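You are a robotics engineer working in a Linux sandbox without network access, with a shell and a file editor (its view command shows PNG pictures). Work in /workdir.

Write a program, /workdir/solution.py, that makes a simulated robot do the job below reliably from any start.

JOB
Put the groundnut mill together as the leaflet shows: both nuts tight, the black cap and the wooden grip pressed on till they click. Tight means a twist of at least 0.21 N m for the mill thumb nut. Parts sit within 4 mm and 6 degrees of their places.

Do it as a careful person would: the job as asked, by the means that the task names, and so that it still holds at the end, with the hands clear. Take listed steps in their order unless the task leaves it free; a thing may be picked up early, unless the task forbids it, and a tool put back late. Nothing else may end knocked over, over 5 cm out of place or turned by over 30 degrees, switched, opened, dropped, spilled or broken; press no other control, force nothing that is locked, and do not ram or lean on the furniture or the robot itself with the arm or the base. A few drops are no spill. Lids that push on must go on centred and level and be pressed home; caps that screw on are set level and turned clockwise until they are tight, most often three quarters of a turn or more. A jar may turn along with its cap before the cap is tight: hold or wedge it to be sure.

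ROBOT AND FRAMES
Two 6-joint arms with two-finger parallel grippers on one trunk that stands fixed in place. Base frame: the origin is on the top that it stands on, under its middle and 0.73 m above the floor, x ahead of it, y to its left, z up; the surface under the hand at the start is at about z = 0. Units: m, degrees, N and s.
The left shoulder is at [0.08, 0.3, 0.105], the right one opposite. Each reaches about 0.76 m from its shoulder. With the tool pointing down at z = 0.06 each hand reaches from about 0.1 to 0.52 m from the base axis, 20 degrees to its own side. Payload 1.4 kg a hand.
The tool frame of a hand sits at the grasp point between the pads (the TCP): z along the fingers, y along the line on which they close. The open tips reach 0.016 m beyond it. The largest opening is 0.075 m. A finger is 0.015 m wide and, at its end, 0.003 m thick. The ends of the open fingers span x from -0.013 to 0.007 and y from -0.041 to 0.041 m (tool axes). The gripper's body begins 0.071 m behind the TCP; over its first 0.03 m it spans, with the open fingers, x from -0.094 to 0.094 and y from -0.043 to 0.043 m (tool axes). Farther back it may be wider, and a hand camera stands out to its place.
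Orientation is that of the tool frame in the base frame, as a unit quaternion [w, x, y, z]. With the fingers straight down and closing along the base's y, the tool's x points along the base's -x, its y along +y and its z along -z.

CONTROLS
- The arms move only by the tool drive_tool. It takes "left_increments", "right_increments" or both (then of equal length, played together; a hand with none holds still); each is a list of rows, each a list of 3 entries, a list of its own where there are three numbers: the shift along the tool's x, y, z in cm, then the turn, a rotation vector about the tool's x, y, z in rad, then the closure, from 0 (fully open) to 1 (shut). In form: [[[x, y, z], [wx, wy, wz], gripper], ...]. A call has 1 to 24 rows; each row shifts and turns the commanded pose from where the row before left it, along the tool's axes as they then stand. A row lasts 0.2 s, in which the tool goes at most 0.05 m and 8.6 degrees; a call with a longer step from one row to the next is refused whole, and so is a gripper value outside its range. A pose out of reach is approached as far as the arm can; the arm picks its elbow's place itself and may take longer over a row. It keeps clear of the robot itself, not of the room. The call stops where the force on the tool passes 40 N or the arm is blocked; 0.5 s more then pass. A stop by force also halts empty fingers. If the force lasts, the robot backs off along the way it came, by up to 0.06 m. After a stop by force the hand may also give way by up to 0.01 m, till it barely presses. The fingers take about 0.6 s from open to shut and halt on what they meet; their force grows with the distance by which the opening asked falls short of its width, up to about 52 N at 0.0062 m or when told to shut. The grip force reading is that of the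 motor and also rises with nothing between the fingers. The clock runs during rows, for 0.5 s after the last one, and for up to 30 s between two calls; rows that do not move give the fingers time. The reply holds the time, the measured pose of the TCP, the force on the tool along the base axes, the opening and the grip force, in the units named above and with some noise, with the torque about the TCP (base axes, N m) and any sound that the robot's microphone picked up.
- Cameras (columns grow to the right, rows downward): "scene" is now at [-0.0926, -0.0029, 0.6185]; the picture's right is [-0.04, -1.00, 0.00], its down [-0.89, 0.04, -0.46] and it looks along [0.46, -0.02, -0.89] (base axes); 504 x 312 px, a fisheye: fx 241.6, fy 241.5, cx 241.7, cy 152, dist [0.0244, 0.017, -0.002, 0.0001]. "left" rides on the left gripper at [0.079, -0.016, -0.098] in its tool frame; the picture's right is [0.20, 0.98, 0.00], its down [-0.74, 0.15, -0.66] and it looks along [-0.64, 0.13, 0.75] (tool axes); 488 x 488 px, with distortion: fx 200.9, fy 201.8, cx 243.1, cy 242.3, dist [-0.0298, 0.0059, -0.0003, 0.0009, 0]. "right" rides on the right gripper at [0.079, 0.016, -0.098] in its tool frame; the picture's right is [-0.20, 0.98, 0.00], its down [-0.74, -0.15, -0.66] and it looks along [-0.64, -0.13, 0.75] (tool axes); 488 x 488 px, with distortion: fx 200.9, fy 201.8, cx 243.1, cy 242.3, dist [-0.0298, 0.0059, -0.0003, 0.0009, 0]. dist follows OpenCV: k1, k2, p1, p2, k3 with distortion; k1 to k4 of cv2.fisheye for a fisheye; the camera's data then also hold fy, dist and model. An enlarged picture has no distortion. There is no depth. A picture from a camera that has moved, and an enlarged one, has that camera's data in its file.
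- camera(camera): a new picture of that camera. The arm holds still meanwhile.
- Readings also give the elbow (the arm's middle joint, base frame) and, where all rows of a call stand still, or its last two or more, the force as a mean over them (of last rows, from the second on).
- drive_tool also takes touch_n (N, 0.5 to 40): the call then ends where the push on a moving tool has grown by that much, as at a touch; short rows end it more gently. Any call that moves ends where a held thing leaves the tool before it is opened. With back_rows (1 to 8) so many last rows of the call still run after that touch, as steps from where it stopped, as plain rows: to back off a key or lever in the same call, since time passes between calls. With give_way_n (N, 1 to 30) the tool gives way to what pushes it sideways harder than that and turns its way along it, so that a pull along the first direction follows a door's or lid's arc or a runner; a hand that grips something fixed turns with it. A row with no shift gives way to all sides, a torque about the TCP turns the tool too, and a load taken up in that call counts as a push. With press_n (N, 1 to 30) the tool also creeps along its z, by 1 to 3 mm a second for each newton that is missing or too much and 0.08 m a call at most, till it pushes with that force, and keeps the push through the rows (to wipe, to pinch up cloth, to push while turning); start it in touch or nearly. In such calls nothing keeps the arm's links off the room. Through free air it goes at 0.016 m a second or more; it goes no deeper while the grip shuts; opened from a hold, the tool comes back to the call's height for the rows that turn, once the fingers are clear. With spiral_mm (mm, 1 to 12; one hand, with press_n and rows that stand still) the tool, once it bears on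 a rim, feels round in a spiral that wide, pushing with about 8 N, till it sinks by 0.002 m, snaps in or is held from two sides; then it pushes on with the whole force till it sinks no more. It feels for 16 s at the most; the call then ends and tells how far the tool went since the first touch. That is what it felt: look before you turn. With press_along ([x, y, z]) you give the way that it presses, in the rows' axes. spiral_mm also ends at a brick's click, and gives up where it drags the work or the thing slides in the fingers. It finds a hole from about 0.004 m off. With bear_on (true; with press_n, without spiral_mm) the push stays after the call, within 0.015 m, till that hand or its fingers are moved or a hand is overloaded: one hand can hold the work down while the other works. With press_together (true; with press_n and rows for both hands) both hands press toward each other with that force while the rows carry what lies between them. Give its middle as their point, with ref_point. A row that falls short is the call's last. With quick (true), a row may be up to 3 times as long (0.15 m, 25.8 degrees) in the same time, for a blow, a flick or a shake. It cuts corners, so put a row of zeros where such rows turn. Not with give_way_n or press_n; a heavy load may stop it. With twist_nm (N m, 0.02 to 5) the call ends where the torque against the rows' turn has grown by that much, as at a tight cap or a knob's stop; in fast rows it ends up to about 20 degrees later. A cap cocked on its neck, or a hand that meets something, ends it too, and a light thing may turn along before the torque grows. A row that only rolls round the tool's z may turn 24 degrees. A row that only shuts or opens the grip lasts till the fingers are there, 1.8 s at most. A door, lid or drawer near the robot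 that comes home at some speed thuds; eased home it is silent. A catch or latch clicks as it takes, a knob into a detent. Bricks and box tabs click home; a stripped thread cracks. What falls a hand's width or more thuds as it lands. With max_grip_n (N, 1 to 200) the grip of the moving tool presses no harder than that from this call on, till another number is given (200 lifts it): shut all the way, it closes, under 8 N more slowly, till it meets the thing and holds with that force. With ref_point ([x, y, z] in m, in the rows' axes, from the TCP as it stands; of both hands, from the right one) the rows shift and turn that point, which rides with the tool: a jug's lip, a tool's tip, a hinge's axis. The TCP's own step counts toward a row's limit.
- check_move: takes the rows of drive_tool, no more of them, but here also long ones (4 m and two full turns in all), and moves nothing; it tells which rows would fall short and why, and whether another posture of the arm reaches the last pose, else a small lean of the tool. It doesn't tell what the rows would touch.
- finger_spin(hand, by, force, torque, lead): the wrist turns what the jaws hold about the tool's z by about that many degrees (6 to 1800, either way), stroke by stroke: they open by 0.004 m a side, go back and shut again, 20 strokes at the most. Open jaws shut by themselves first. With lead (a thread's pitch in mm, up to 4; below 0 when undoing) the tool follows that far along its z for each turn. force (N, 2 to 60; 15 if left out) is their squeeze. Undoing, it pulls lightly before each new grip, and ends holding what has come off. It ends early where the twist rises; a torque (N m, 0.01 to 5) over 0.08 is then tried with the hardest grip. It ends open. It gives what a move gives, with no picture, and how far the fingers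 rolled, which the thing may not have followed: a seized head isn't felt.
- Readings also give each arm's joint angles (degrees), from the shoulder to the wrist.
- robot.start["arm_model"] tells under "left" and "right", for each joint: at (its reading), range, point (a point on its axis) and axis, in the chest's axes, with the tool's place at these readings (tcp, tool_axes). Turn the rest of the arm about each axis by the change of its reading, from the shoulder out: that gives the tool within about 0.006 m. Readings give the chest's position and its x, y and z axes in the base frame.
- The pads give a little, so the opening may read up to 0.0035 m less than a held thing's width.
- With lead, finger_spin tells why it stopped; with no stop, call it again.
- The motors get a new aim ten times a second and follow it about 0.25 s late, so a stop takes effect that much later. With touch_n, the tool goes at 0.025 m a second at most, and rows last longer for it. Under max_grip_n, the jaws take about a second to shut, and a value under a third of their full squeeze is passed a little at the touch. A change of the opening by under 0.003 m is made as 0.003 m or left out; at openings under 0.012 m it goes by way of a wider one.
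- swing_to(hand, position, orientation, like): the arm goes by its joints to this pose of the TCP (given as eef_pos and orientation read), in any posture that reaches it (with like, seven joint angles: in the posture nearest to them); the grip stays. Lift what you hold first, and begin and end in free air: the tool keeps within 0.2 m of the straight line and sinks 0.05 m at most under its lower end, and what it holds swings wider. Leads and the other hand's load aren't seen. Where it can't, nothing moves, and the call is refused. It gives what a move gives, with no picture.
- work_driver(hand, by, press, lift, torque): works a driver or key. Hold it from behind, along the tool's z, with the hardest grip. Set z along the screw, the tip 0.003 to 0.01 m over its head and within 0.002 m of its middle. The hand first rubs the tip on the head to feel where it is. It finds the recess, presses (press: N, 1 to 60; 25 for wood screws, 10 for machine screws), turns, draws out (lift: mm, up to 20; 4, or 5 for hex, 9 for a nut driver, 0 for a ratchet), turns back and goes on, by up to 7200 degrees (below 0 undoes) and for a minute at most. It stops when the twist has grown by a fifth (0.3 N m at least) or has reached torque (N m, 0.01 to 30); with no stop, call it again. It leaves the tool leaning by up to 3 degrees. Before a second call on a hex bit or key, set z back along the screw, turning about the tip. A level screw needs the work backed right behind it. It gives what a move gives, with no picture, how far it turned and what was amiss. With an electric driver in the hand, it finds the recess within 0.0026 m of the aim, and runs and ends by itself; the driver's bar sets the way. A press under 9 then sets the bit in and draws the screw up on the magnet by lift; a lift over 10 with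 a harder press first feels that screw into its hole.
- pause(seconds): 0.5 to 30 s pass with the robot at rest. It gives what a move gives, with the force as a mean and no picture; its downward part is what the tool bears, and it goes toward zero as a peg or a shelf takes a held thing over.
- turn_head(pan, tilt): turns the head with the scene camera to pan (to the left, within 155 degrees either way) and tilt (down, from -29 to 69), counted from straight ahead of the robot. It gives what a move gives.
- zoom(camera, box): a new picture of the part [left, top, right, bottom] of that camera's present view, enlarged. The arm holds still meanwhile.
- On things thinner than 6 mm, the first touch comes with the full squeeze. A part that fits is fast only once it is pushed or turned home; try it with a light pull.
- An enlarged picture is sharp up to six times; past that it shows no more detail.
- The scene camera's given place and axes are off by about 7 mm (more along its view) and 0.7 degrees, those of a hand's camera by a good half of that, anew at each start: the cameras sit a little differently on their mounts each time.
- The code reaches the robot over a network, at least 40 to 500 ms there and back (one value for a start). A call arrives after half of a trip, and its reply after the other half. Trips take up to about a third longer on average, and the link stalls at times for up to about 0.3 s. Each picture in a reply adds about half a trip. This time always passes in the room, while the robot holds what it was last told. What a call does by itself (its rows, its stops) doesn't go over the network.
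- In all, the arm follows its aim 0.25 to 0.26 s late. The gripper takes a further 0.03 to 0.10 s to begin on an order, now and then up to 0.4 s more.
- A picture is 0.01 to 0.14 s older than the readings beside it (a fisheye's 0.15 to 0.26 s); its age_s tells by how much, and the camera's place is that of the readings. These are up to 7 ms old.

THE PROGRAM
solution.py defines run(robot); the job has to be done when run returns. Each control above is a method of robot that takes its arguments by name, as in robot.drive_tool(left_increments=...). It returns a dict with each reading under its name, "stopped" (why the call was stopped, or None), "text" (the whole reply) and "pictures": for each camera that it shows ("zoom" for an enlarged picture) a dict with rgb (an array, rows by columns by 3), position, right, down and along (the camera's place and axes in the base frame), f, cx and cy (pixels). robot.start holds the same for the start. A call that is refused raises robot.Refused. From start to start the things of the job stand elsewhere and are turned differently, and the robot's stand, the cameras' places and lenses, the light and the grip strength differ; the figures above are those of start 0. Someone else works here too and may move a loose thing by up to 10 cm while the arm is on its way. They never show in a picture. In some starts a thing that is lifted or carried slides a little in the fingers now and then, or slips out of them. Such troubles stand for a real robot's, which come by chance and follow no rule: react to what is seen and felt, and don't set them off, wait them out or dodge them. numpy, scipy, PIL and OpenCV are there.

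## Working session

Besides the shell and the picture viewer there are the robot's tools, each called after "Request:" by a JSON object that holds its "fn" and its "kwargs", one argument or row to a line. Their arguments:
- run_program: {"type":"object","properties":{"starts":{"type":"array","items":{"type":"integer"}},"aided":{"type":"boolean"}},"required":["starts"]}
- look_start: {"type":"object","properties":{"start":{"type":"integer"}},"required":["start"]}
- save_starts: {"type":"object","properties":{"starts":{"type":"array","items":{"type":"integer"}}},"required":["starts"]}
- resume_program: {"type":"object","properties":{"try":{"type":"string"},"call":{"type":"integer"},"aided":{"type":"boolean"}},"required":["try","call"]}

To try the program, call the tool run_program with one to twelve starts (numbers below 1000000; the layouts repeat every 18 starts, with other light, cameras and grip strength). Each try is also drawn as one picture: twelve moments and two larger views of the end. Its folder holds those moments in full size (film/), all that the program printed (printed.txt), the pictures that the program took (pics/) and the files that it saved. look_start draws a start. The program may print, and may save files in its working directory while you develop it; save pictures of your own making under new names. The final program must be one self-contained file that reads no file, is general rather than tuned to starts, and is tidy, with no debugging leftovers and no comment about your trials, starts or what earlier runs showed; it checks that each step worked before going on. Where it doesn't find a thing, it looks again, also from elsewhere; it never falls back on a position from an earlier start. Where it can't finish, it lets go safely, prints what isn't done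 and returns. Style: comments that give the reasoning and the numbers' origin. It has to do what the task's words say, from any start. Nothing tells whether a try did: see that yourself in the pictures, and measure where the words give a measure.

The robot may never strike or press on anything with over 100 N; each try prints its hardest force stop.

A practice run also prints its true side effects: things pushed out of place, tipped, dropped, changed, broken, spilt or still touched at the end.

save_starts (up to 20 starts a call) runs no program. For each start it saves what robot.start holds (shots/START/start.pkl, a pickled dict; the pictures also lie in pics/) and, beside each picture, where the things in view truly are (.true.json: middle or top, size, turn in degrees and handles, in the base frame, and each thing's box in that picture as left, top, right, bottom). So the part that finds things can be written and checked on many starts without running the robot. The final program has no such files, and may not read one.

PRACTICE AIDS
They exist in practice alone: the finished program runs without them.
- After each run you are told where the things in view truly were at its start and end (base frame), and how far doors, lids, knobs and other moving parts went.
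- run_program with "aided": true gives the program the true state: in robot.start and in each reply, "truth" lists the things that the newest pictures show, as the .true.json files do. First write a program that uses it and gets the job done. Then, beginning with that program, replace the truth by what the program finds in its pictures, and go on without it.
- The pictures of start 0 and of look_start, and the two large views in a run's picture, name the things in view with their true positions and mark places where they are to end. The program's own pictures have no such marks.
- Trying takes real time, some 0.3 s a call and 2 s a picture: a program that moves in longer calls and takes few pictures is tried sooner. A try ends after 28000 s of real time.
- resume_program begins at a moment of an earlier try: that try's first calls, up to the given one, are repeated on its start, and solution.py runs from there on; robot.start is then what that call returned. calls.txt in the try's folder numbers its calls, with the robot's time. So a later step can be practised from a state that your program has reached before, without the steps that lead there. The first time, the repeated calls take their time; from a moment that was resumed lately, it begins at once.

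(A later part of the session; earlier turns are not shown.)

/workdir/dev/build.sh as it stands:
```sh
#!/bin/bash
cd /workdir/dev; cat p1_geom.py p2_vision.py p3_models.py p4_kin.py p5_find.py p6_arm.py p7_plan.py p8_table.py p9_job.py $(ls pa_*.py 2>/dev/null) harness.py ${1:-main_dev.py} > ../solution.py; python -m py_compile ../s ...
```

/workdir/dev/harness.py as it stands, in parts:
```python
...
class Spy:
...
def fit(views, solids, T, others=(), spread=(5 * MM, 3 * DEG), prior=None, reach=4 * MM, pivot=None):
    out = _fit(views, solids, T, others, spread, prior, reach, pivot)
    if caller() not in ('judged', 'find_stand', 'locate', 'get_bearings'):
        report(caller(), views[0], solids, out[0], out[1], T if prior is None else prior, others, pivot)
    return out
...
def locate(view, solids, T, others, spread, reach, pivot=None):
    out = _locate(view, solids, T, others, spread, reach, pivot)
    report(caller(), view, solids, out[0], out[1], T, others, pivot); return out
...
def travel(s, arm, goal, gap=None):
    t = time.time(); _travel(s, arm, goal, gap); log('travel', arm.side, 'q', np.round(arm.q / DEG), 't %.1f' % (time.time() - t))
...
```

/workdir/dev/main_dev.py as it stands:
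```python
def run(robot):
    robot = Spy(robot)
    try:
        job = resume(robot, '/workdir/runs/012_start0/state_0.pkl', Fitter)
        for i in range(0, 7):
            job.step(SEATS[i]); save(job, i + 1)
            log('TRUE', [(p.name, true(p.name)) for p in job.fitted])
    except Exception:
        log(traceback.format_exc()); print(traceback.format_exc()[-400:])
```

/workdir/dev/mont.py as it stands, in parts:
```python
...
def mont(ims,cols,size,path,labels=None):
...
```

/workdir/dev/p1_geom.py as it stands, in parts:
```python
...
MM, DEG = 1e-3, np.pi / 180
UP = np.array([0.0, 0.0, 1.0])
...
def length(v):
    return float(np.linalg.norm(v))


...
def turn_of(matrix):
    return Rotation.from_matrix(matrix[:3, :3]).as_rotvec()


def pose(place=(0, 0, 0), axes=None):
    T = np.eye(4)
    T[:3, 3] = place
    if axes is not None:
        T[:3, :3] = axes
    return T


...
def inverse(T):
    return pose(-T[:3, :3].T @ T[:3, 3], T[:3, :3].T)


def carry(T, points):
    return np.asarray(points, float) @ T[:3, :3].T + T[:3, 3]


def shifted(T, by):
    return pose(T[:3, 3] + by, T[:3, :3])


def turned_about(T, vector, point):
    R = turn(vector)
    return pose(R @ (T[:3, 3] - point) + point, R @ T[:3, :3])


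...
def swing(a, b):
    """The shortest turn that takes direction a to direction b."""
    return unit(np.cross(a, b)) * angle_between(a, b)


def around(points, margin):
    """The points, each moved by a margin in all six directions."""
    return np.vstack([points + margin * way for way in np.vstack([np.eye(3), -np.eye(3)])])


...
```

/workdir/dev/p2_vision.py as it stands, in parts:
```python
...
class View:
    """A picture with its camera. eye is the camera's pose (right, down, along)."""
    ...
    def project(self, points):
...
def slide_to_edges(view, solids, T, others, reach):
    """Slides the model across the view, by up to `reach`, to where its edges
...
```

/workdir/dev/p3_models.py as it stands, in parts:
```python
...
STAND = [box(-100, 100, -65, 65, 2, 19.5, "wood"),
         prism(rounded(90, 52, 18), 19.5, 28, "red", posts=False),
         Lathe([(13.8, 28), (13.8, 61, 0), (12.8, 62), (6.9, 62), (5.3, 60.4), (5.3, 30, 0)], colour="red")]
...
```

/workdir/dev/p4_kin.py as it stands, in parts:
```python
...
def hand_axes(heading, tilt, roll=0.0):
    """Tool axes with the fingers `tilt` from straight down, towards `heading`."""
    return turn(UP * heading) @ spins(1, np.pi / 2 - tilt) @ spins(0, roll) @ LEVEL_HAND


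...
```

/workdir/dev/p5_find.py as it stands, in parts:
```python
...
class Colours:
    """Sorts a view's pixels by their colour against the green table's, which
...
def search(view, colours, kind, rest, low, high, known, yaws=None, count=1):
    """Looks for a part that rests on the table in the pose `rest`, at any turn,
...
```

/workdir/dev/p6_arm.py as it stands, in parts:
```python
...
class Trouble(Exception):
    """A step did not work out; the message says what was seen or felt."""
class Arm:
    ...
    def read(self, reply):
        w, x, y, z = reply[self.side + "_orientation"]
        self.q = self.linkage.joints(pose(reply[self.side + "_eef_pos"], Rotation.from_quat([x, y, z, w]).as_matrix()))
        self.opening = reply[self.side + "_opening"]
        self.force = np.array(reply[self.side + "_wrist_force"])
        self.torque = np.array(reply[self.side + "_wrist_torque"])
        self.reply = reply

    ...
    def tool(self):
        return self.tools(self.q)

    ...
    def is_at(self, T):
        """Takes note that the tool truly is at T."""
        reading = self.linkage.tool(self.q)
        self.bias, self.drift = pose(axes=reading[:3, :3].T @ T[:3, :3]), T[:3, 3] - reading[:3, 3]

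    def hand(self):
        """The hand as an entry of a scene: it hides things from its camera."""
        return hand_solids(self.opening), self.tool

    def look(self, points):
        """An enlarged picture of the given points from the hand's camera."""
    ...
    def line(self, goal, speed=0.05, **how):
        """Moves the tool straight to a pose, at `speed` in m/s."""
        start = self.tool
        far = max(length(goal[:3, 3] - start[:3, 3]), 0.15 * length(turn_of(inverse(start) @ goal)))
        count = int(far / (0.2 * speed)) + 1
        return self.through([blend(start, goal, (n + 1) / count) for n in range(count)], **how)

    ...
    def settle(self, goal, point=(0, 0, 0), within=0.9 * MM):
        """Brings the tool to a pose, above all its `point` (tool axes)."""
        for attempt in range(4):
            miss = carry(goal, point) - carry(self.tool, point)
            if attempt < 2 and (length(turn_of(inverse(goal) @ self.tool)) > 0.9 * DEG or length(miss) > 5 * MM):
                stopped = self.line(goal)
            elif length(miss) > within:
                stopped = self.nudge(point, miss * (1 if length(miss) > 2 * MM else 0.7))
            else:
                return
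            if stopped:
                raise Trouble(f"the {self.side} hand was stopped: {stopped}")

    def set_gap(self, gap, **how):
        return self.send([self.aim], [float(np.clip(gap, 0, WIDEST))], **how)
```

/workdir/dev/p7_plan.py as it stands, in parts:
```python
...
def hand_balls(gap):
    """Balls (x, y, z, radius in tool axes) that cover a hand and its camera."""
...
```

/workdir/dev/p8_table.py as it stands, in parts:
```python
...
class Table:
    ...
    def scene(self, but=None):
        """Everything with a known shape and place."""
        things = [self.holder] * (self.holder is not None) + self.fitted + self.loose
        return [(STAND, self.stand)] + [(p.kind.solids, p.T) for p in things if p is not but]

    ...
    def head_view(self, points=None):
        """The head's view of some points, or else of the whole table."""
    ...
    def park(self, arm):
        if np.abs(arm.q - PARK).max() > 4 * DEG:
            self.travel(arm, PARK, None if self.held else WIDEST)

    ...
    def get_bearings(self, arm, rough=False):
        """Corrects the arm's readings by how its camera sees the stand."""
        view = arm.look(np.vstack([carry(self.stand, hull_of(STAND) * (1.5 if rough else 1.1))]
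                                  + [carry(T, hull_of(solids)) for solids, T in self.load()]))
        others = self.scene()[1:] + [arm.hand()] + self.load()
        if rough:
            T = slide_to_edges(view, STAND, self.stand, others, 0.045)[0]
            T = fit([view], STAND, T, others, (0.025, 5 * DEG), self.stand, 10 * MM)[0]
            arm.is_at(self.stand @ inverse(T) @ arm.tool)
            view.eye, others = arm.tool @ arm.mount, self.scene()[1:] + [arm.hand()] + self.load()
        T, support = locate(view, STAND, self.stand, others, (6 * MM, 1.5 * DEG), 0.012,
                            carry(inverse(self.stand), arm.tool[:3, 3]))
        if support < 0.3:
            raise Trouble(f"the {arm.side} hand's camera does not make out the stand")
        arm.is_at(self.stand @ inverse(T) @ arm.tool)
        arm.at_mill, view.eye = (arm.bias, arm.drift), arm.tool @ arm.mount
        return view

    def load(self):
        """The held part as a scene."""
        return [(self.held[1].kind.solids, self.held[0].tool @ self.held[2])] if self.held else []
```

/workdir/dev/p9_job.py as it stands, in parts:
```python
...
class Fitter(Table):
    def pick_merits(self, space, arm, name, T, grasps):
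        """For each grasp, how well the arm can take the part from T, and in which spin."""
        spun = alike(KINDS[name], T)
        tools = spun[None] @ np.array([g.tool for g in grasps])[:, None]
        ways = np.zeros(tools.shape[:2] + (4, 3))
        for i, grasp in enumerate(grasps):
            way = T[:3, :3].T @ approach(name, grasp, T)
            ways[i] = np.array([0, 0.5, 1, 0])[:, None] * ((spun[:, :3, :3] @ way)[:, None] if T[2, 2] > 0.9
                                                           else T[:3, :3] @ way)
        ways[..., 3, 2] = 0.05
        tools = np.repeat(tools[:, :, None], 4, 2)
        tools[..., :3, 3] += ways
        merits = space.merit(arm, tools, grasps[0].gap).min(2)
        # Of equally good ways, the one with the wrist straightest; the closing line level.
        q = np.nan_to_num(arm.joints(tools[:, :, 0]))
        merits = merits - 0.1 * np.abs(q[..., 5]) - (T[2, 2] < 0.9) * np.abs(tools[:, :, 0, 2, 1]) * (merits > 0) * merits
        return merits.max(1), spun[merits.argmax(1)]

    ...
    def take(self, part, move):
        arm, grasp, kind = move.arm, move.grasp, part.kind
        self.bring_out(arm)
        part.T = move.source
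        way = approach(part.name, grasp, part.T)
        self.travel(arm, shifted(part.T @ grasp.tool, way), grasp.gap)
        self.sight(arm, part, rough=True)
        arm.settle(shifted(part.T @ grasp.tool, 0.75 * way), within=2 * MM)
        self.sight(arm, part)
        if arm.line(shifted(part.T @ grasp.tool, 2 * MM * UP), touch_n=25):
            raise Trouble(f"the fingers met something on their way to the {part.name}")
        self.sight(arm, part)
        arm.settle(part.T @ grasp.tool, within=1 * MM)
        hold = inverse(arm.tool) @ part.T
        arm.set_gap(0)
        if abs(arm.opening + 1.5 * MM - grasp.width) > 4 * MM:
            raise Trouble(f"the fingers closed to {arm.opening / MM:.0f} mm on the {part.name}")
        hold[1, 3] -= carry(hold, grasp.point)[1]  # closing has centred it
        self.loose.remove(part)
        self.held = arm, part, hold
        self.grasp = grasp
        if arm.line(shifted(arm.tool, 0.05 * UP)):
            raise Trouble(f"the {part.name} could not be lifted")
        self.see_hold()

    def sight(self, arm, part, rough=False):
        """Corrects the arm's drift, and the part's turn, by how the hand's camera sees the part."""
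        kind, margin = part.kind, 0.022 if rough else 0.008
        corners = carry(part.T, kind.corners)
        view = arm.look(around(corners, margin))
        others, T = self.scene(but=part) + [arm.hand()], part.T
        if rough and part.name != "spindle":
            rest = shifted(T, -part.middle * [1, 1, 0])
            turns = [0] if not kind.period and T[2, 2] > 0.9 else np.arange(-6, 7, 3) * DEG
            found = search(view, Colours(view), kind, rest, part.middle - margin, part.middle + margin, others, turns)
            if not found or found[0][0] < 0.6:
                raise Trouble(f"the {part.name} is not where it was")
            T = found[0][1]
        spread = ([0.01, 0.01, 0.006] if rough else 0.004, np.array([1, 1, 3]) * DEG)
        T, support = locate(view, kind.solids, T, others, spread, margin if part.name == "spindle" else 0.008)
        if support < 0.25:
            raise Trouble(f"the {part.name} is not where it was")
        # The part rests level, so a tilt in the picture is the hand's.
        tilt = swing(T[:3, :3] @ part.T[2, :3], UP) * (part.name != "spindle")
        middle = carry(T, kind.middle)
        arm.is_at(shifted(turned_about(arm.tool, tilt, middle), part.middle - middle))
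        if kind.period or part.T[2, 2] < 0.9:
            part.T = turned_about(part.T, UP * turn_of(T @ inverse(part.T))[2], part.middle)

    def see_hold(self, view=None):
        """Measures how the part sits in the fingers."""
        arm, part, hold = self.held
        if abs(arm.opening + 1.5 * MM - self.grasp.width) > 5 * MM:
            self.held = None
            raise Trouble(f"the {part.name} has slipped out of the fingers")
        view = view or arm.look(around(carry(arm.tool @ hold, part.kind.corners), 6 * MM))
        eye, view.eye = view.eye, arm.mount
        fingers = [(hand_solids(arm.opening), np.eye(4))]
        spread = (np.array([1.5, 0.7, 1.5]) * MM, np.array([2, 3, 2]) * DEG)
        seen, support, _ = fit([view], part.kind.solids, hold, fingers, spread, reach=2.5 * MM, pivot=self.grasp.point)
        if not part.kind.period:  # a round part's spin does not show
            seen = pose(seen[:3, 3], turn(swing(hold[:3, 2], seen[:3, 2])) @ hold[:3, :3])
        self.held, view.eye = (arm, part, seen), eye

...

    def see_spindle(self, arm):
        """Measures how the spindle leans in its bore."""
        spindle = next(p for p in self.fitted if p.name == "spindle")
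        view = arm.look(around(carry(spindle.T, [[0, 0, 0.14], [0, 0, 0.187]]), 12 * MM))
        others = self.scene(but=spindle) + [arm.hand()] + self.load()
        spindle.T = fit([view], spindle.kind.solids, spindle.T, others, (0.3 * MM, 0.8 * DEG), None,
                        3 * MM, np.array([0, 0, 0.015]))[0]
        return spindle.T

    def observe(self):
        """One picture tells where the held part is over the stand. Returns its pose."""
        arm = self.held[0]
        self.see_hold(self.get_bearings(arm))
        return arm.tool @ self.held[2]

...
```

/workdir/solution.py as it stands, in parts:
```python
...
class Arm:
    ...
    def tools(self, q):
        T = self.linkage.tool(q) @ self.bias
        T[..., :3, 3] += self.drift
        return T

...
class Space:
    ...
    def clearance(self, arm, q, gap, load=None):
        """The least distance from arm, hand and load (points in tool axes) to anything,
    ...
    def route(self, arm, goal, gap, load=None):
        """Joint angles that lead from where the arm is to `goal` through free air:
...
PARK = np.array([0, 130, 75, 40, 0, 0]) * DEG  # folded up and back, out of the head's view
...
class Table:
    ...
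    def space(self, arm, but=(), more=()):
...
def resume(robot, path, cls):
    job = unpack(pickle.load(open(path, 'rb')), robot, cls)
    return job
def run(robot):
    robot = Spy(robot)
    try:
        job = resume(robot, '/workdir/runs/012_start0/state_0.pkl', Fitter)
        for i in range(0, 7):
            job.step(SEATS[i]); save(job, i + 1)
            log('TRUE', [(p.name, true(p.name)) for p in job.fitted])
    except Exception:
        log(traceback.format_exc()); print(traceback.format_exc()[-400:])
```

View /tmp/m.png

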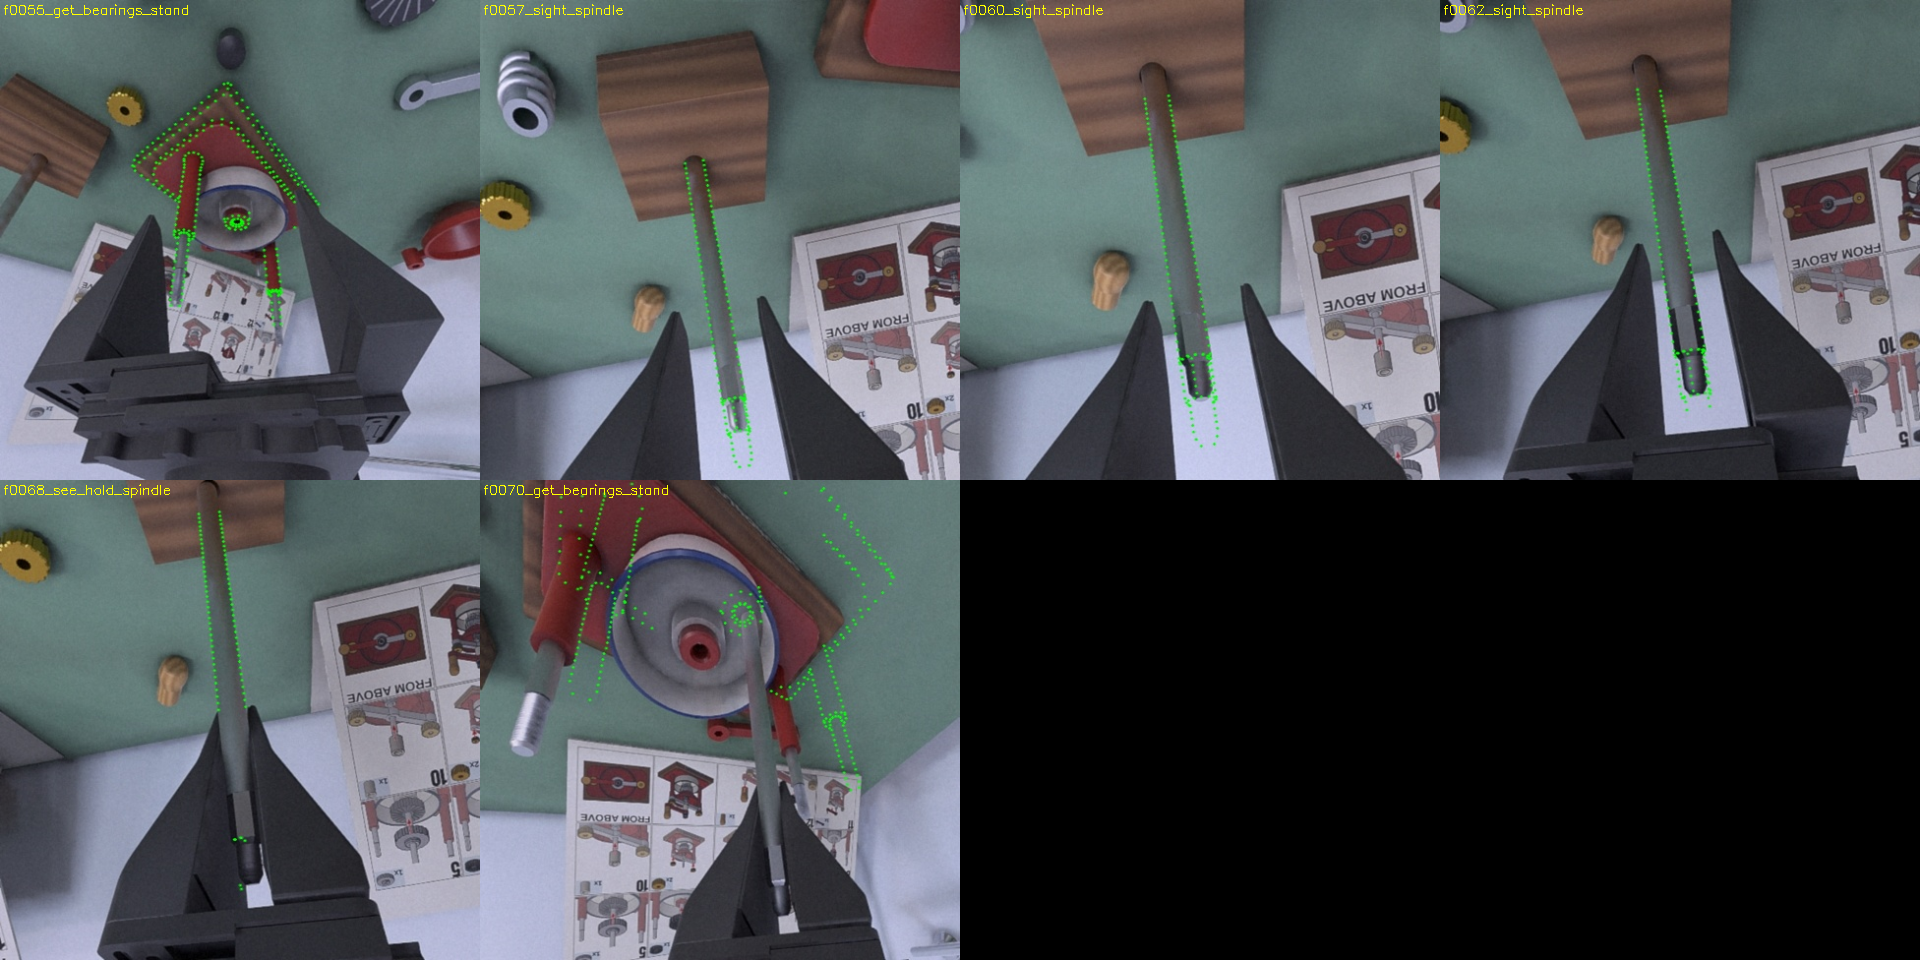

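```bash
cd /workdir/dev; python - <<'E'
s=open('p9_job.py').read()
old=s[s.index("    def sight(self"):s.index("    def see_hold(")]
new='''    def sight(self, arm, part, rough=False):
        """Corrects the arm's readings, and the part's turn, by how the hand's camera sees
        the part. The spindle is too slim for that; its holder serves instead."""
        mark = self.holder if part.name == "spindle" and part.T[2, 2] > 0.9 else part
        kind, margin, T = mark.kind, 0.022 if rough else 0.008, mark.T
        view = arm.look(around(np.vstack([carry(p.T, p.kind.corners) for p in (mark, part)]), margin))
        others = self.scene(but=mark) + [arm.hand()]
        if rough:
            rest = shifted(T, -mark.middle * [1, 1, 0])
            turns = [0] if not kind.period and T[2, 2] > 0.9 else np.arange(-6, 7, 3) * DEG
            found = search(view, Colours(view), kind, rest, mark.middle - margin, mark.middle + margin, others, turns)
            if not found or found[0][0] < 0.6:
                raise Trouble(f"the {mark.name} is not where it was")
            T = found[0][1]
        spread = ([0.01, 0.01, 0.006] if rough else 0.004, np.array([1, 1, 3]) * DEG)
        T, support = locate(view, kind.solids, T, others, spread, 0.008)
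        if support < 0.25:
            raise Trouble(f"the {mark.name} is not where it was")
        # The part rests level, so a tilt in the picture is the hand's.
        tilt, middle = swing(T[:3, :3] @ mark.T[2, :3], UP), carry(T, kind.middle)
        arm.is_at(shifted(turned_about(arm.tool, tilt, middle), mark.middle - middle))
        if kind.period or mark.T[2, 2] < 0.9:
            mark.T = turned_about(mark.T, UP * turn_of(T @ inverse(mark.T))[2], mark.middle)
        if mark is not part:
            view.eye = arm.tool @ arm.mount
            self.see_lean(view, part, [arm.hand()])

    def see_lean(self, view, spindle, others):
        """Measures how the spindle leans in its bore."""
        spindle.T = fit([view], spindle.kind.solids, spindle.T, self.scene(but=spindle) + others,
                        (0.3 * MM, 0.8 * DEG), None, 3 * MM, np.array([0, 0, 0.015]))[0]

'''
s=s.replace(old,new)
old=s[s.index("    def see_spindle("):s.index("    def observe(")]
new='''    def see_spindle(self, arm):
        spindle = next(p for p in self.fitted if p.name == "spindle")
        view = arm.look(around(carry(spindle.T, [[0, 0, 0.14], [0, 0, 0.187]]), 12 * MM))
        self.see_lean(view, spindle, [arm.hand()] + self.load())
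        return spindle.T

'''
s=s.replace(old,new).replace("arm.tool, 0.05 * UP)","arm.tool, 0.058 * UP)").replace("ways[..., 3, 2] = 0.05","ways[..., 3, 2] = 0.058")
open('p9_job.py','w').write(s)

s=open('p8_table.py').read()
old=s[s.index("        others = self.scene()[1:] + [arm.hand()] + self.load()\n        if rough"):s.index("    def load(")]
new='''        for attempt in range(4):
            others = self.scene()[1:] + [arm.hand()] + self.load()
            if rough and not attempt:
                T = slide_to_edges(view, STAND, self.stand, others, 0.045)[0]
                T, support, _ = fit([view], STAND, T, others, (0.025, 5 * DEG), self.stand, 10 * MM)
            else:
                T, support = locate(view, STAND, self.stand, others, (6 * MM, 1.5 * DEG), 0.012,
                                    carry(inverse(self.stand), arm.tool[:3, 3]))
            before = arm.tool
            arm.is_at(self.stand @ inverse(T) @ before)
            view.eye = arm.tool @ arm.mount
            if length((arm.tool - before)[:3, 3]) < 3 * MM:
                break
        if support < 0.35:
            raise Trouble(f"the {arm.side} hand's camera does not make out the stand")
        arm.at_mill = arm.bias, arm.drift
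        return view

'''
s=s.replace(old,new)
open('p8_table.py','w').write(s)
E
sed -i 's/012_start0\/state_0/015_start0\/state_1/; s/range(0, 7)/range(1, 7)/' main_dev.py; ./build.sh
```

```text
(no output)
```

Request:
{"fn": "resume_program", "kwargs": {
  "try": "015_start0",
  "call": 50,
  "aided": true
}}

```text
start 0: the program ran to its end; ended at 115 s after 35 calls; force stops 0; side effects: ml spindle is still touched; picture: runs/016_start0/film.png
truly, at the start (base frame, m): paste bowl middle [0.405, 0.283, 0.017], turned -98.0 degrees; mill spindle middle [0.418, -0.19, 0.1], turned -92.0 degrees; lower burr middle [0.153, -0.037, 0.008], turned 146.0 degrees; upper burr middle [0.243, -0.178, 0.011], turned -37.0 degrees; feed worm middle [0.384, -0.265, 0.017], turned 147.0 degrees; mill hopper middle [0.219, 0.271, 0.026], turned -176.0 degrees; bridge bar middle [0.127, 0.089, 0.007], turned 143.0 degrees; spacer collar middle [0.243, -0.285, 0.015], turned 36.0 degrees; mill crank middle [0.477, 0.083, 0.021], turned 99.0 degrees; mill thumb nut middle [0.346, -0.145, 0.01], turned -18.0 degrees; mill thumb nut middle [0.45, -0.318, 0.01], turned 32.0 degrees; spindle cap middle [0.256, -0.098, 0.01], turned -14.0 degrees; crank grip middle [0.603, -0.266, 0.014], turned -25.0 degrees; little burner cap middle [0.425, -0.385, 0.008], turned -90.0 degrees; spindle holder middle [0.418, -0.19, 0.023], turned -92.0 degrees; burner crown middle [0.425, -0.48, 0.011], turned -90.0 degrees
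truly, at the end (base frame, m): paste bowl middle [0.364, -0.003, 0.047], turned -152.0 degrees; mill spindle middle [0.377, 0.005, 0.156], turned -59.0 degrees; lower burr middle [0.153, -0.037, 0.008], turned 146.0 degrees; upper burr middle [0.243, -0.178, 0.011], turned -37.0 degrees; feed worm middle [0.384, -0.265, 0.017], turned 147.0 degrees; mill hopper middle [0.219, 0.271, 0.026], turned -176.0 degrees; bridge bar middle [0.127, 0.089, 0.007], turned 143.0 degrees; spacer collar middle [0.243, -0.285, 0.015], turned 36.0 degrees; mill crank middle [0.477, 0.083, 0.021], turned 99.0 degrees; mill thumb nut middle [0.346, -0.145, 0.01], turned -18.0 degrees; mill thumb nut middle [0.45, -0.318, 0.01], turned 32.0 degrees; spindle cap middle [0.256, -0.098, 0.01], turned -14.0 degrees; crank grip middle [0.603, -0.266, 0.014], turned -25.0 degrees; mill stand middle [0.364, -0.003, 0.089], turned -104.0 degrees; spindle holder middle [0.418, -0.19, 0.023], turned -92.0 degrees; leaflet middle [0.634, 0.094, 0.133], turned -88.0 degrees
 "solution.py", line 1594, in observe
    T = _observe(s); p = s.held[1]
  File "solution.py", line 1455, in observe
    self.see_hold(self.get_bearings(arm))
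                  ~~~~~~~~~~~~~~~~~^^^^^
  File "solution.py", line 1283, in get_bearings
    raise Trouble(f"the {arm.side} hand's camera does not make out the stand")
<run_path>.Trouble: the right hand's camera does not make out the stand
```

```bash
cd /workdir/dev; ./lg 016
```

```text
[50] === TAKE spindle right merit 0.98 at [ 419.16 -187.39 99.46] head 18 tilt 28 -> head 50 tilt 28 pt [ 0. 0. 125.] twist 0
[57] sight holder sup 0.78 d [-1.36 -0.46 2.39] r [-0.97 -0.78 -0.52]
[57] see_lean spindle sup 0.64 d [ 0.03 -0.06 0.11] r [-1.4 0.08 0.05]
[60] sight holder sup 0.83 d [-1.21 -6.46 -0.77] r [-0.84 -0.57 -0.07]
[60] see_lean spindle sup 0.65 d [ 0.07 -0.17 0.21] r [ 0.43 0.89 -0.08]
[62] sight holder sup 0.84 d [ 1.1 -4.01 -0.32] r [-0.21 -0.01 -0.46]
[62] see_lean spindle sup 0.60 d [-0.02 -0.02 -0.04] r [ 0.42 -0.41 -0.08]
[70] OBS spindle origin-stand [-36.3 15.3 70.57] lean [3.51 0.41] yaw 50.5 mid [326.18 37.54 163.89] TRUE [337, 20, 164] yaw -61 tilt 3
[75] OBS spindle origin-stand [-1.48 9.13 72.72] lean [-1.75 -3.98] yaw 50.3 mid [352.42 24.19 165.95] TRUE [366, 6, 160] yaw -60 tilt 2
[80] OBS spindle origin-stand [ 2.25 0.14 70.45] lean [-2.59 -0.28] yaw 49.2 mid [354.78 21.24 163.86] TRUE [371, 3, 156] yaw -60 tilt 2
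[85] Traceback (most recent call last):
 File "solution.py", line 1631, in run
 job.step(SEATS[i]); save(job, i + 1)
 ~~~~~~~~^^^^^^^^^^
 File "solution.py", line 1528, in step
 self.put_on(seat, move)
 ~~~~~~~~~~~^^^^^^^^^^^^
 File "solution.py", line 1502, in put_on
 self.pass_gate(part_at(height, twist), mouths)
 ~~~~~~~~~~~~~~^^^^^^^^^^^^^^^^^^^^^^^^^^^^^^^^
 File "solution.py", line 1473, in pass_gate
 self.line_up(shifted(goal, np.array([1.5 * x, 1.5 * y, 3]) * MM), mouths)
 ~~~~~~~~~~~~^^^^^^^^^^^^^^^^^^^^^^^^^^^^^^^^^^^^^^^^^^^^^^^^^^^^^^^^^^^^^
 File "solution.py", line 1463, in line_up
 T = self.observe()
 File "solution.py", line 1594, in observe
 T = _observe(s); p = s.held[1]
 File "solution.py", line 1455, in observe
 ~~~~~~~~~~~~~~~~~^^^^^
 raise Trouble(f"the {arm.side} hand's camera does not make out the stand")
<run_path>.Trouble: the right hand's camera does not make out the stand
```

```bash
cd /workdir/dev; ./lg 015 46 52 xxx; cat > off.py <<'E'
import pickle,sys,os
os.environ['OMP_NUM_THREADS']='1'
os.chdir('/tmp')
src=open('/workdir/solution.py').read()
exec(src[:src.index('def run(robot)')])
sys.path.insert(0,'/workdir/dev'); from mont import mont
def log(*a): print(*a)
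E
cat > t10.py <<'E'
exec(open('/workdir/dev/off.py').read())
job=resume(None,'/workdir/runs/015_start0/state_1.pkl',Fitter); arm=job.arms[0]
sp=job.space(arm); nodes=sp.route(arm,PARK,0.075)
for a,b in zip(nodes,nodes[1:]):
    q=np.linspace(a,b,8); print(np.round(arm.tools(q)[:,:3,3]*1000).astype(int).tolist(), sp.clearance(arm,q,0.075)*1000)
print(arm.opening, nodes/DEG)
E
python t10.py; ls ../runs/015_start0/film; sed -n 46,56p ../runs/015_start0/calls.txt; ./pic 015 640 3 film/0[0-5]
```

```text
[46] drive l 7 {'touch_n': 12} [356.2 20.3 54.8] F [ 0 -1 2] M [0.05 0. 0.11] o 35.9 
[47] get_bearings stand sup 0.60 d [ 0.25 0.38 -0.15] r [-0.15 -0.33 0.23]
[47] see_hold bowl sup 0.55 d [-0.19 0.05 -0.42] r [-0.3 -0.25 0.11]
[47] OBS bowl origin-stand [-1.69 1.51 31.55] lean [ 0.32 -0.72] yaw -39.7 mid [355.17 22.84 49.5 ] TRUE [355, 21, 49] yaw -137 tilt 1
[47] LOWERED -0.4
[48] drive l 1 [355.9 19.9 53.7] F [ 2 -2 2] M [0.04 0.1 0.06] o 47.7 
[49] drive l 6 [354.6 21.3 94.4] F [ 0 0 -3] M [-0.04 -0.05 0.03] o 47.7 
[50] get_bearings stand sup 0.61 d [0.31 0.13 0.97] r [ 0.08 0.45 -0.17]
[50] #### saved 1
[50] TRUE [('bowl', '[355, 22, 47] yaw -137 tilt 0')]
[50] === TAKE spindle right merit 0.98 at [ 419.16 -187.39 99.46] head 18 tilt 28 -> head 50 tilt 28 pt [ 0. 0. 125.] twist 0
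[51] drive l 24 [375.9 169.9 408.8] F [ 0 0 -1] M [0.01 0.15 0.08] o 74.8 
[52] drive l 10 [296. 299.2 535.9] F [ 0 -3 0] M [-0.02 0.11 0.04] o 74.8 
[52] travel left q [ -0. 130. 75. 40. -0. 1.] t 7.2
 File "solution.py", line 1622, in run
 job.step(SEATS[i]); save(job, i + 1)
 ~~~~~~~~^^^^^^^^^^
 File "solution.py", line 1519, in step
 self.put_on(seat, move)
 ~~~~~~~~~~~^^^^^^^^^^^^
 File "solution.py", line 1484, in put_on
 self.observe()
 ~~~~~~~~~~~~^^
 File "solution.py", line 1585, in observe
 T = _observe(s); p = s.held[1]
 File "solution.py", line 1446, in observe
 self.see_hold(self.get_bearings(arm))
 ~~~~~~~~~~~~~~~~~^^^^^
 File "solution.py", line 1278, in get_bearings
 raise Trouble(f"the {arm.side} hand's camera does not make out the stand")
<run_path>.Trouble: the right hand's camera does not make out the stand

[[353, 24, 94], [340, 13, 107], [327, 4, 119], [312, -5, 131], [297, -13, 144], [282, -19, 156], [266, -25, 168], [250, -29, 180]] [ 7.96 16.14 27.88 40.   40.   40.   40.   40.  ]
[[250, -29, 180], [263, -23, 192], [275, -16, 205], [287, -8, 218], [299, 1, 231], [309, 10, 244], [320, 20, 257], [329, 31, 270]] [40. 40. 40. 40. 40. 40. 40. 40.]
[[329, 31, 270], [354, 66, 308], [370, 106, 347], [377, 149, 387], [372, 192, 426], [358, 234, 464], [332, 271, 500], [298, 302, 533]] [40.   40.   35.77 28.22 24.89 23.83 30.69 40.  ]
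0.0477 [[-44.24  69.86  73.87  65.69   3.21  -4.12]
 [-60.32  78.31  66.08  77.1    0.63   0.07]
 [-45.48  88.63  62.89  73.6    0.81   0.01]
 [  0.   130.    75.    40.     0.     0.  ]]
00_16s.png
01_22s.png
02_27s.png
03_46s.png
04_52s.png
05_57s.png
06_64s.png
07_72s.png
08_80s.png
09_92s.png
10_101s.png
11_101s.png
46 61.9 s drive_tool
47 61.9 s zoom
48 63.6 s drive_tool
49 65.3 s drive_tool
50 65.4 s zoom
51 72.2 s drive_tool
52 74.8 s drive_tool
53 80.2 s drive_tool
54 81.0 s drive_tool
55 81.0 s zoom
56 85.0 s drive_tool
6
```

View /tmp/m.png

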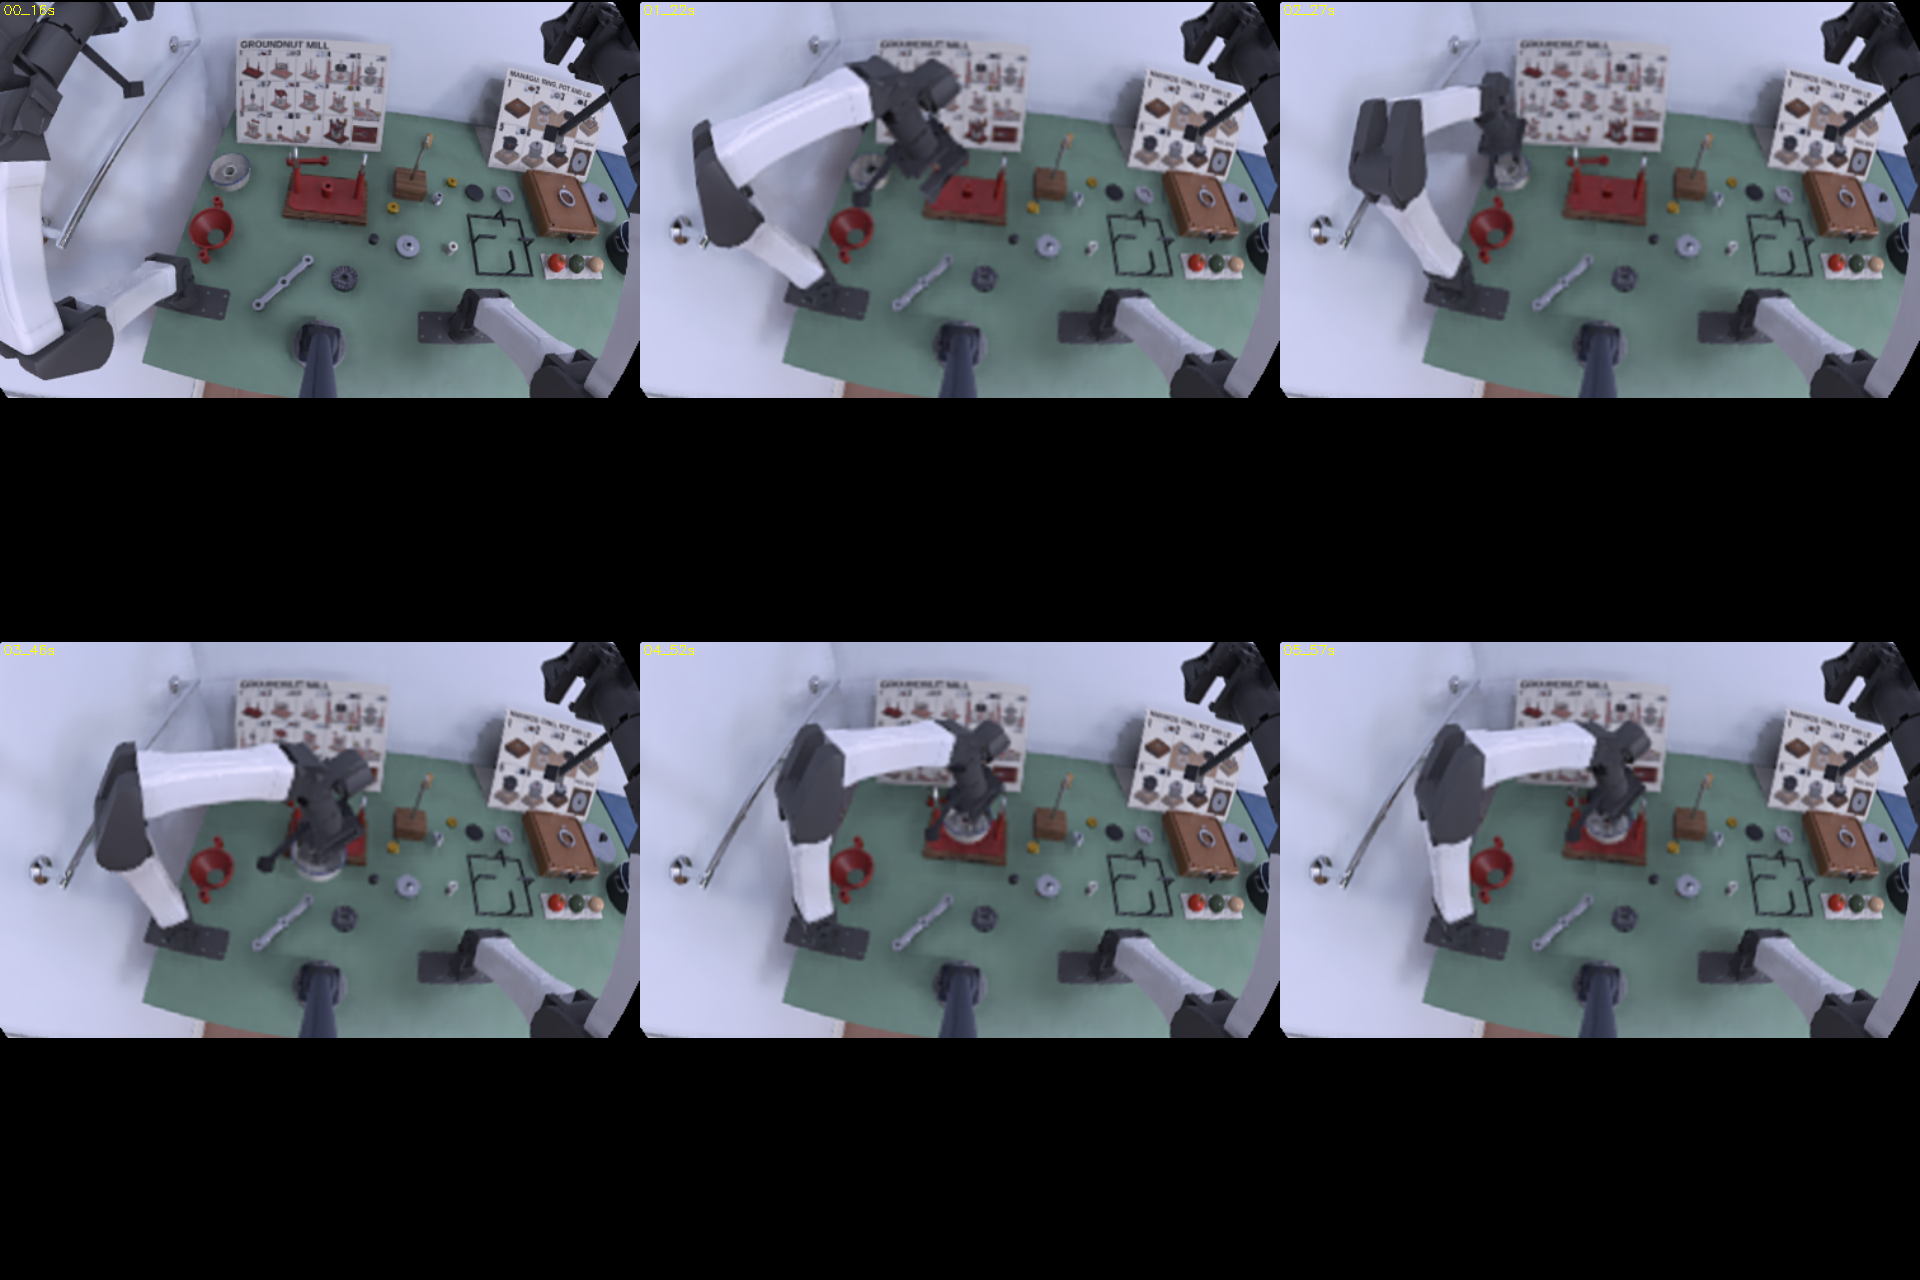

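```bash
cd /workdir/runs; ls 016_start0/film; python -c "
import cv2,numpy as np,glob
fs=sorted(glob.glob('015_start0/film/0[6-8]*'))+sorted(glob.glob('016_start0/film/0[0-2]*'))
ims=[cv2.resize(cv2.imread(f)[60:300,120:440],None,fx=2,fy=2,interpolation=cv2.INTER_CUBIC) for f in fs]
print(fs)
cv2.imwrite('/tmp/m.png',np.vstack([np.hstack(ims[:3]),np.hstack(ims[3:])]))"
```

```text
00_16s.png
01_22s.png
02_32s.png
03_46s.png
04_57s.png
05_64s.png
06_80s.png
07_85s.png
08_96s.png
09_103s.png
10_115s.png
11_115s.png
['015_start0/film/06_64s.png', '015_start0/film/07_72s.png', '015_start0/film/08_80s.png', '016_start0/film/00_16s.png', '016_start0/film/01_22s.png', '016_start0/film/02_32s.png']
```

View /tmp/m.png

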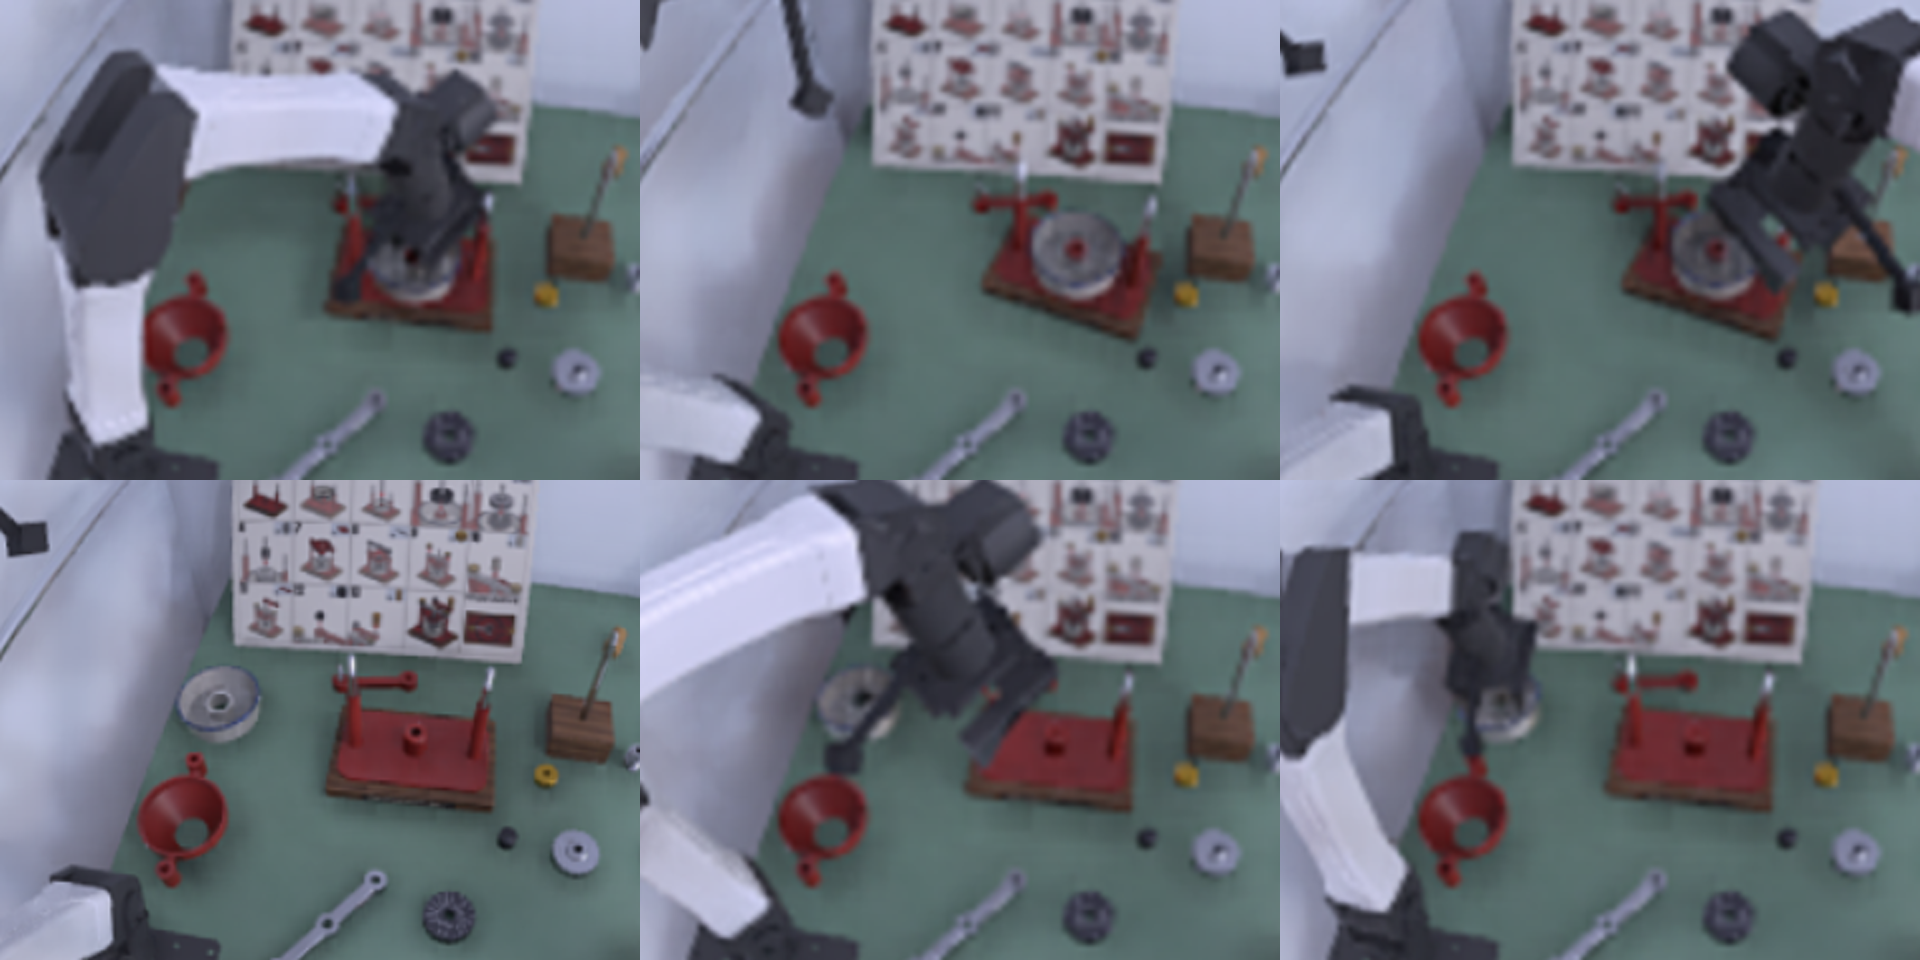

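```bash
cd /workdir/dev; cat > main_x.py <<'E'
def run(robot):
    robot = Spy(robot)
    try:
        job = resume(robot, '/workdir/runs/015_start0/state_1.pkl', Fitter)
        arm = job.arms[0]
        arm.line(shifted(arm.tool, 0.07 * UP))
        job.get_bearings(arm)
        out = []
        for k, (h, t, r) in enumerate([(-60, 75, 0), (-60, 75, 90), (-60, 75, -60), (-75, 40, 0), (-75, 40, 90), (-20, 20, 0)]):
            T = pose([0.25, 0.0, 0.28 if t > 30 else 0.2], hand_axes(h * DEG, t * DEG, r * DEG))
            try:
                job.travel(arm, T, 0.075)
            except Trouble as e:
                log(k, e); continue
            v = job.head_view(around(carry(arm.tool, hand_balls(0.075)[:, :3]), 0.03))
            out.append((v.rgb, v.focal, v.centre, v.eye, arm.tool, arm.opening))
        pickle.dump(out, open('hand.pkl', 'wb'))
        job.park(arm)
    except Exception:
        log(traceback.format_exc()); print(traceback.format_exc()[-400:])
E
./build.sh main_x.py
```

```text
(no output)
```

Request:
{"fn": "resume_program", "kwargs": {
  "try": "015_start0",
  "call": 50
}}

```text
start 0: the program ran to its end; ended at 97 s after 14 calls; force stops 0; side effects: none; picture: runs/017_start0/film.png
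truly, at the start (base frame, m): paste bowl middle [0.405, 0.283, 0.017], turned -98.0 degrees; mill spindle middle [0.418, -0.19, 0.1], turned -92.0 degrees; lower burr middle [0.153, -0.037, 0.008], turned 146.0 degrees; upper burr middle [0.243, -0.178, 0.011], turned -37.0 degrees; feed worm middle [0.384, -0.265, 0.017], turned 147.0 degrees; mill hopper middle [0.219, 0.271, 0.026], turned -176.0 degrees; bridge bar middle [0.127, 0.089, 0.007], turned 143.0 degrees; spacer collar middle [0.243, -0.285, 0.015], turned 36.0 degrees; mill crank middle [0.477, 0.083, 0.021], turned 99.0 degrees; mill thumb nut middle [0.346, -0.145, 0.01], turned -18.0 degrees; mill thumb nut middle [0.45, -0.318, 0.01], turned 32.0 degrees; spindle cap middle [0.256, -0.098, 0.01], turned -14.0 degrees; crank grip middle [0.603, -0.266, 0.014], turned -25.0 degrees; little burner cap middle [0.425, -0.385, 0.008], turned -90.0 degrees; spindle holder middle [0.418, -0.19, 0.023], turned -92.0 degrees; burner crown middle [0.425, -0.48, 0.011], turned -90.0 degrees
truly, at the end (base frame, m): paste bowl middle [0.355, 0.022, 0.047], turned -137.0 degrees; mill spindle middle [0.418, -0.19, 0.1], turned -92.0 degrees; lower burr middle [0.153, -0.037, 0.008], turned 146.0 degrees; upper burr middle [0.243, -0.178, 0.011], turned -37.0 degrees; feed worm middle [0.384, -0.265, 0.017], turned 147.0 degrees; mill hopper middle [0.219, 0.271, 0.026], turned -176.0 degrees; bridge bar middle [0.127, 0.089, 0.007], turned 143.0 degrees; spacer collar middle [0.243, -0.285, 0.015], turned 36.0 degrees; mill crank middle [0.477, 0.083, 0.021], turned 99.0 degrees; mill thumb nut middle [0.346, -0.145, 0.01], turned -18.0 degrees; mill thumb nut middle [0.45, -0.318, 0.01], turned 32.0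 degrees; spindle cap middle [0.256, -0.098, 0.01], turned -14.0 degrees; crank grip middle [0.603, -0.266, 0.014], turned -25.0 degrees
```

```bash
cd /workdir/dev; cat > t11.py <<'E'
exec(open('/workdir/dev/off.py').read())
import glob
out=pickle.load(open(glob.glob('/workdir/runs/017*/hand.pkl')[0],'rb'))
def mk(rgb,f,c,eye): return View(dict(rgb=rgb,f=f[0],fy=f[1],cx=c[0],cy=c[1],right=[1,0,0],down=[0,1,0],along=[0,0,1],position=[0,0,0]),eye)
ims=[]
for rgb,f,c,eye,T,o in out:
    v=mk(rgb,f,c,eye); k=640/rgb.shape[0]; im=cv2.resize(rgb,None,fx=k,fy=k,interpolation=cv2.INTER_CUBIC); im=np.clip(255*(im/255.)**0.6,0,255).astype(np.uint8)
    m=np.zeros(im.shape[:2],np.uint8)
    for b in hand_balls(o):
        P=carry(T,b[:3]); u=v.project(P)[0]*k; r=b[3]*f[0]*k/length(P-eye[:3,3])
        cv2.circle(m,tuple(np.round(u).astype(int)),int(r),1,-1)
    cv2.drawContours(im,cv2.findContours(m,cv2.RETR_LIST,cv2.CHAIN_APPROX_NONE)[0],-1,(0,255,0),1)
    ims.append(im)
mont(ims,3,640,'/tmp/m.png')
E
python t11.py; ./lg 017 0 999 drive
```

```text
[52] get_bearings stand sup 0.59 d [-2.34 0.63 -1.14] r [ 0.29 -0.54 0.01]
[53] 0 the left arm was stopped on its way: stopped in row 12 (left hand): the arm was blocked (upper arm on something outside); the commanded pose is now the measured on
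[54] 1 the left arm was stopped on its way: stopped in row 5 (left hand): the arm was blocked (upper arm on something outside); the commanded pose is now the measured one
[55] 2 the left arm was stopped on its way: stopped in row 7 (left hand): the arm was blocked (upper arm on something outside); the commanded pose is now the measured one
[56] travel left q [-54. 91. 61. 81. -12. 17.] t 1.7
[58] travel left q [-60. 103. 80. 73. -10. 102.] t 2.3
[61] travel left q [-60. 75. 56. 95. 13. -38.] t 4.0
[64] travel left q [ 0. 130. 76. 39. -1. 0.] t 3.8
```

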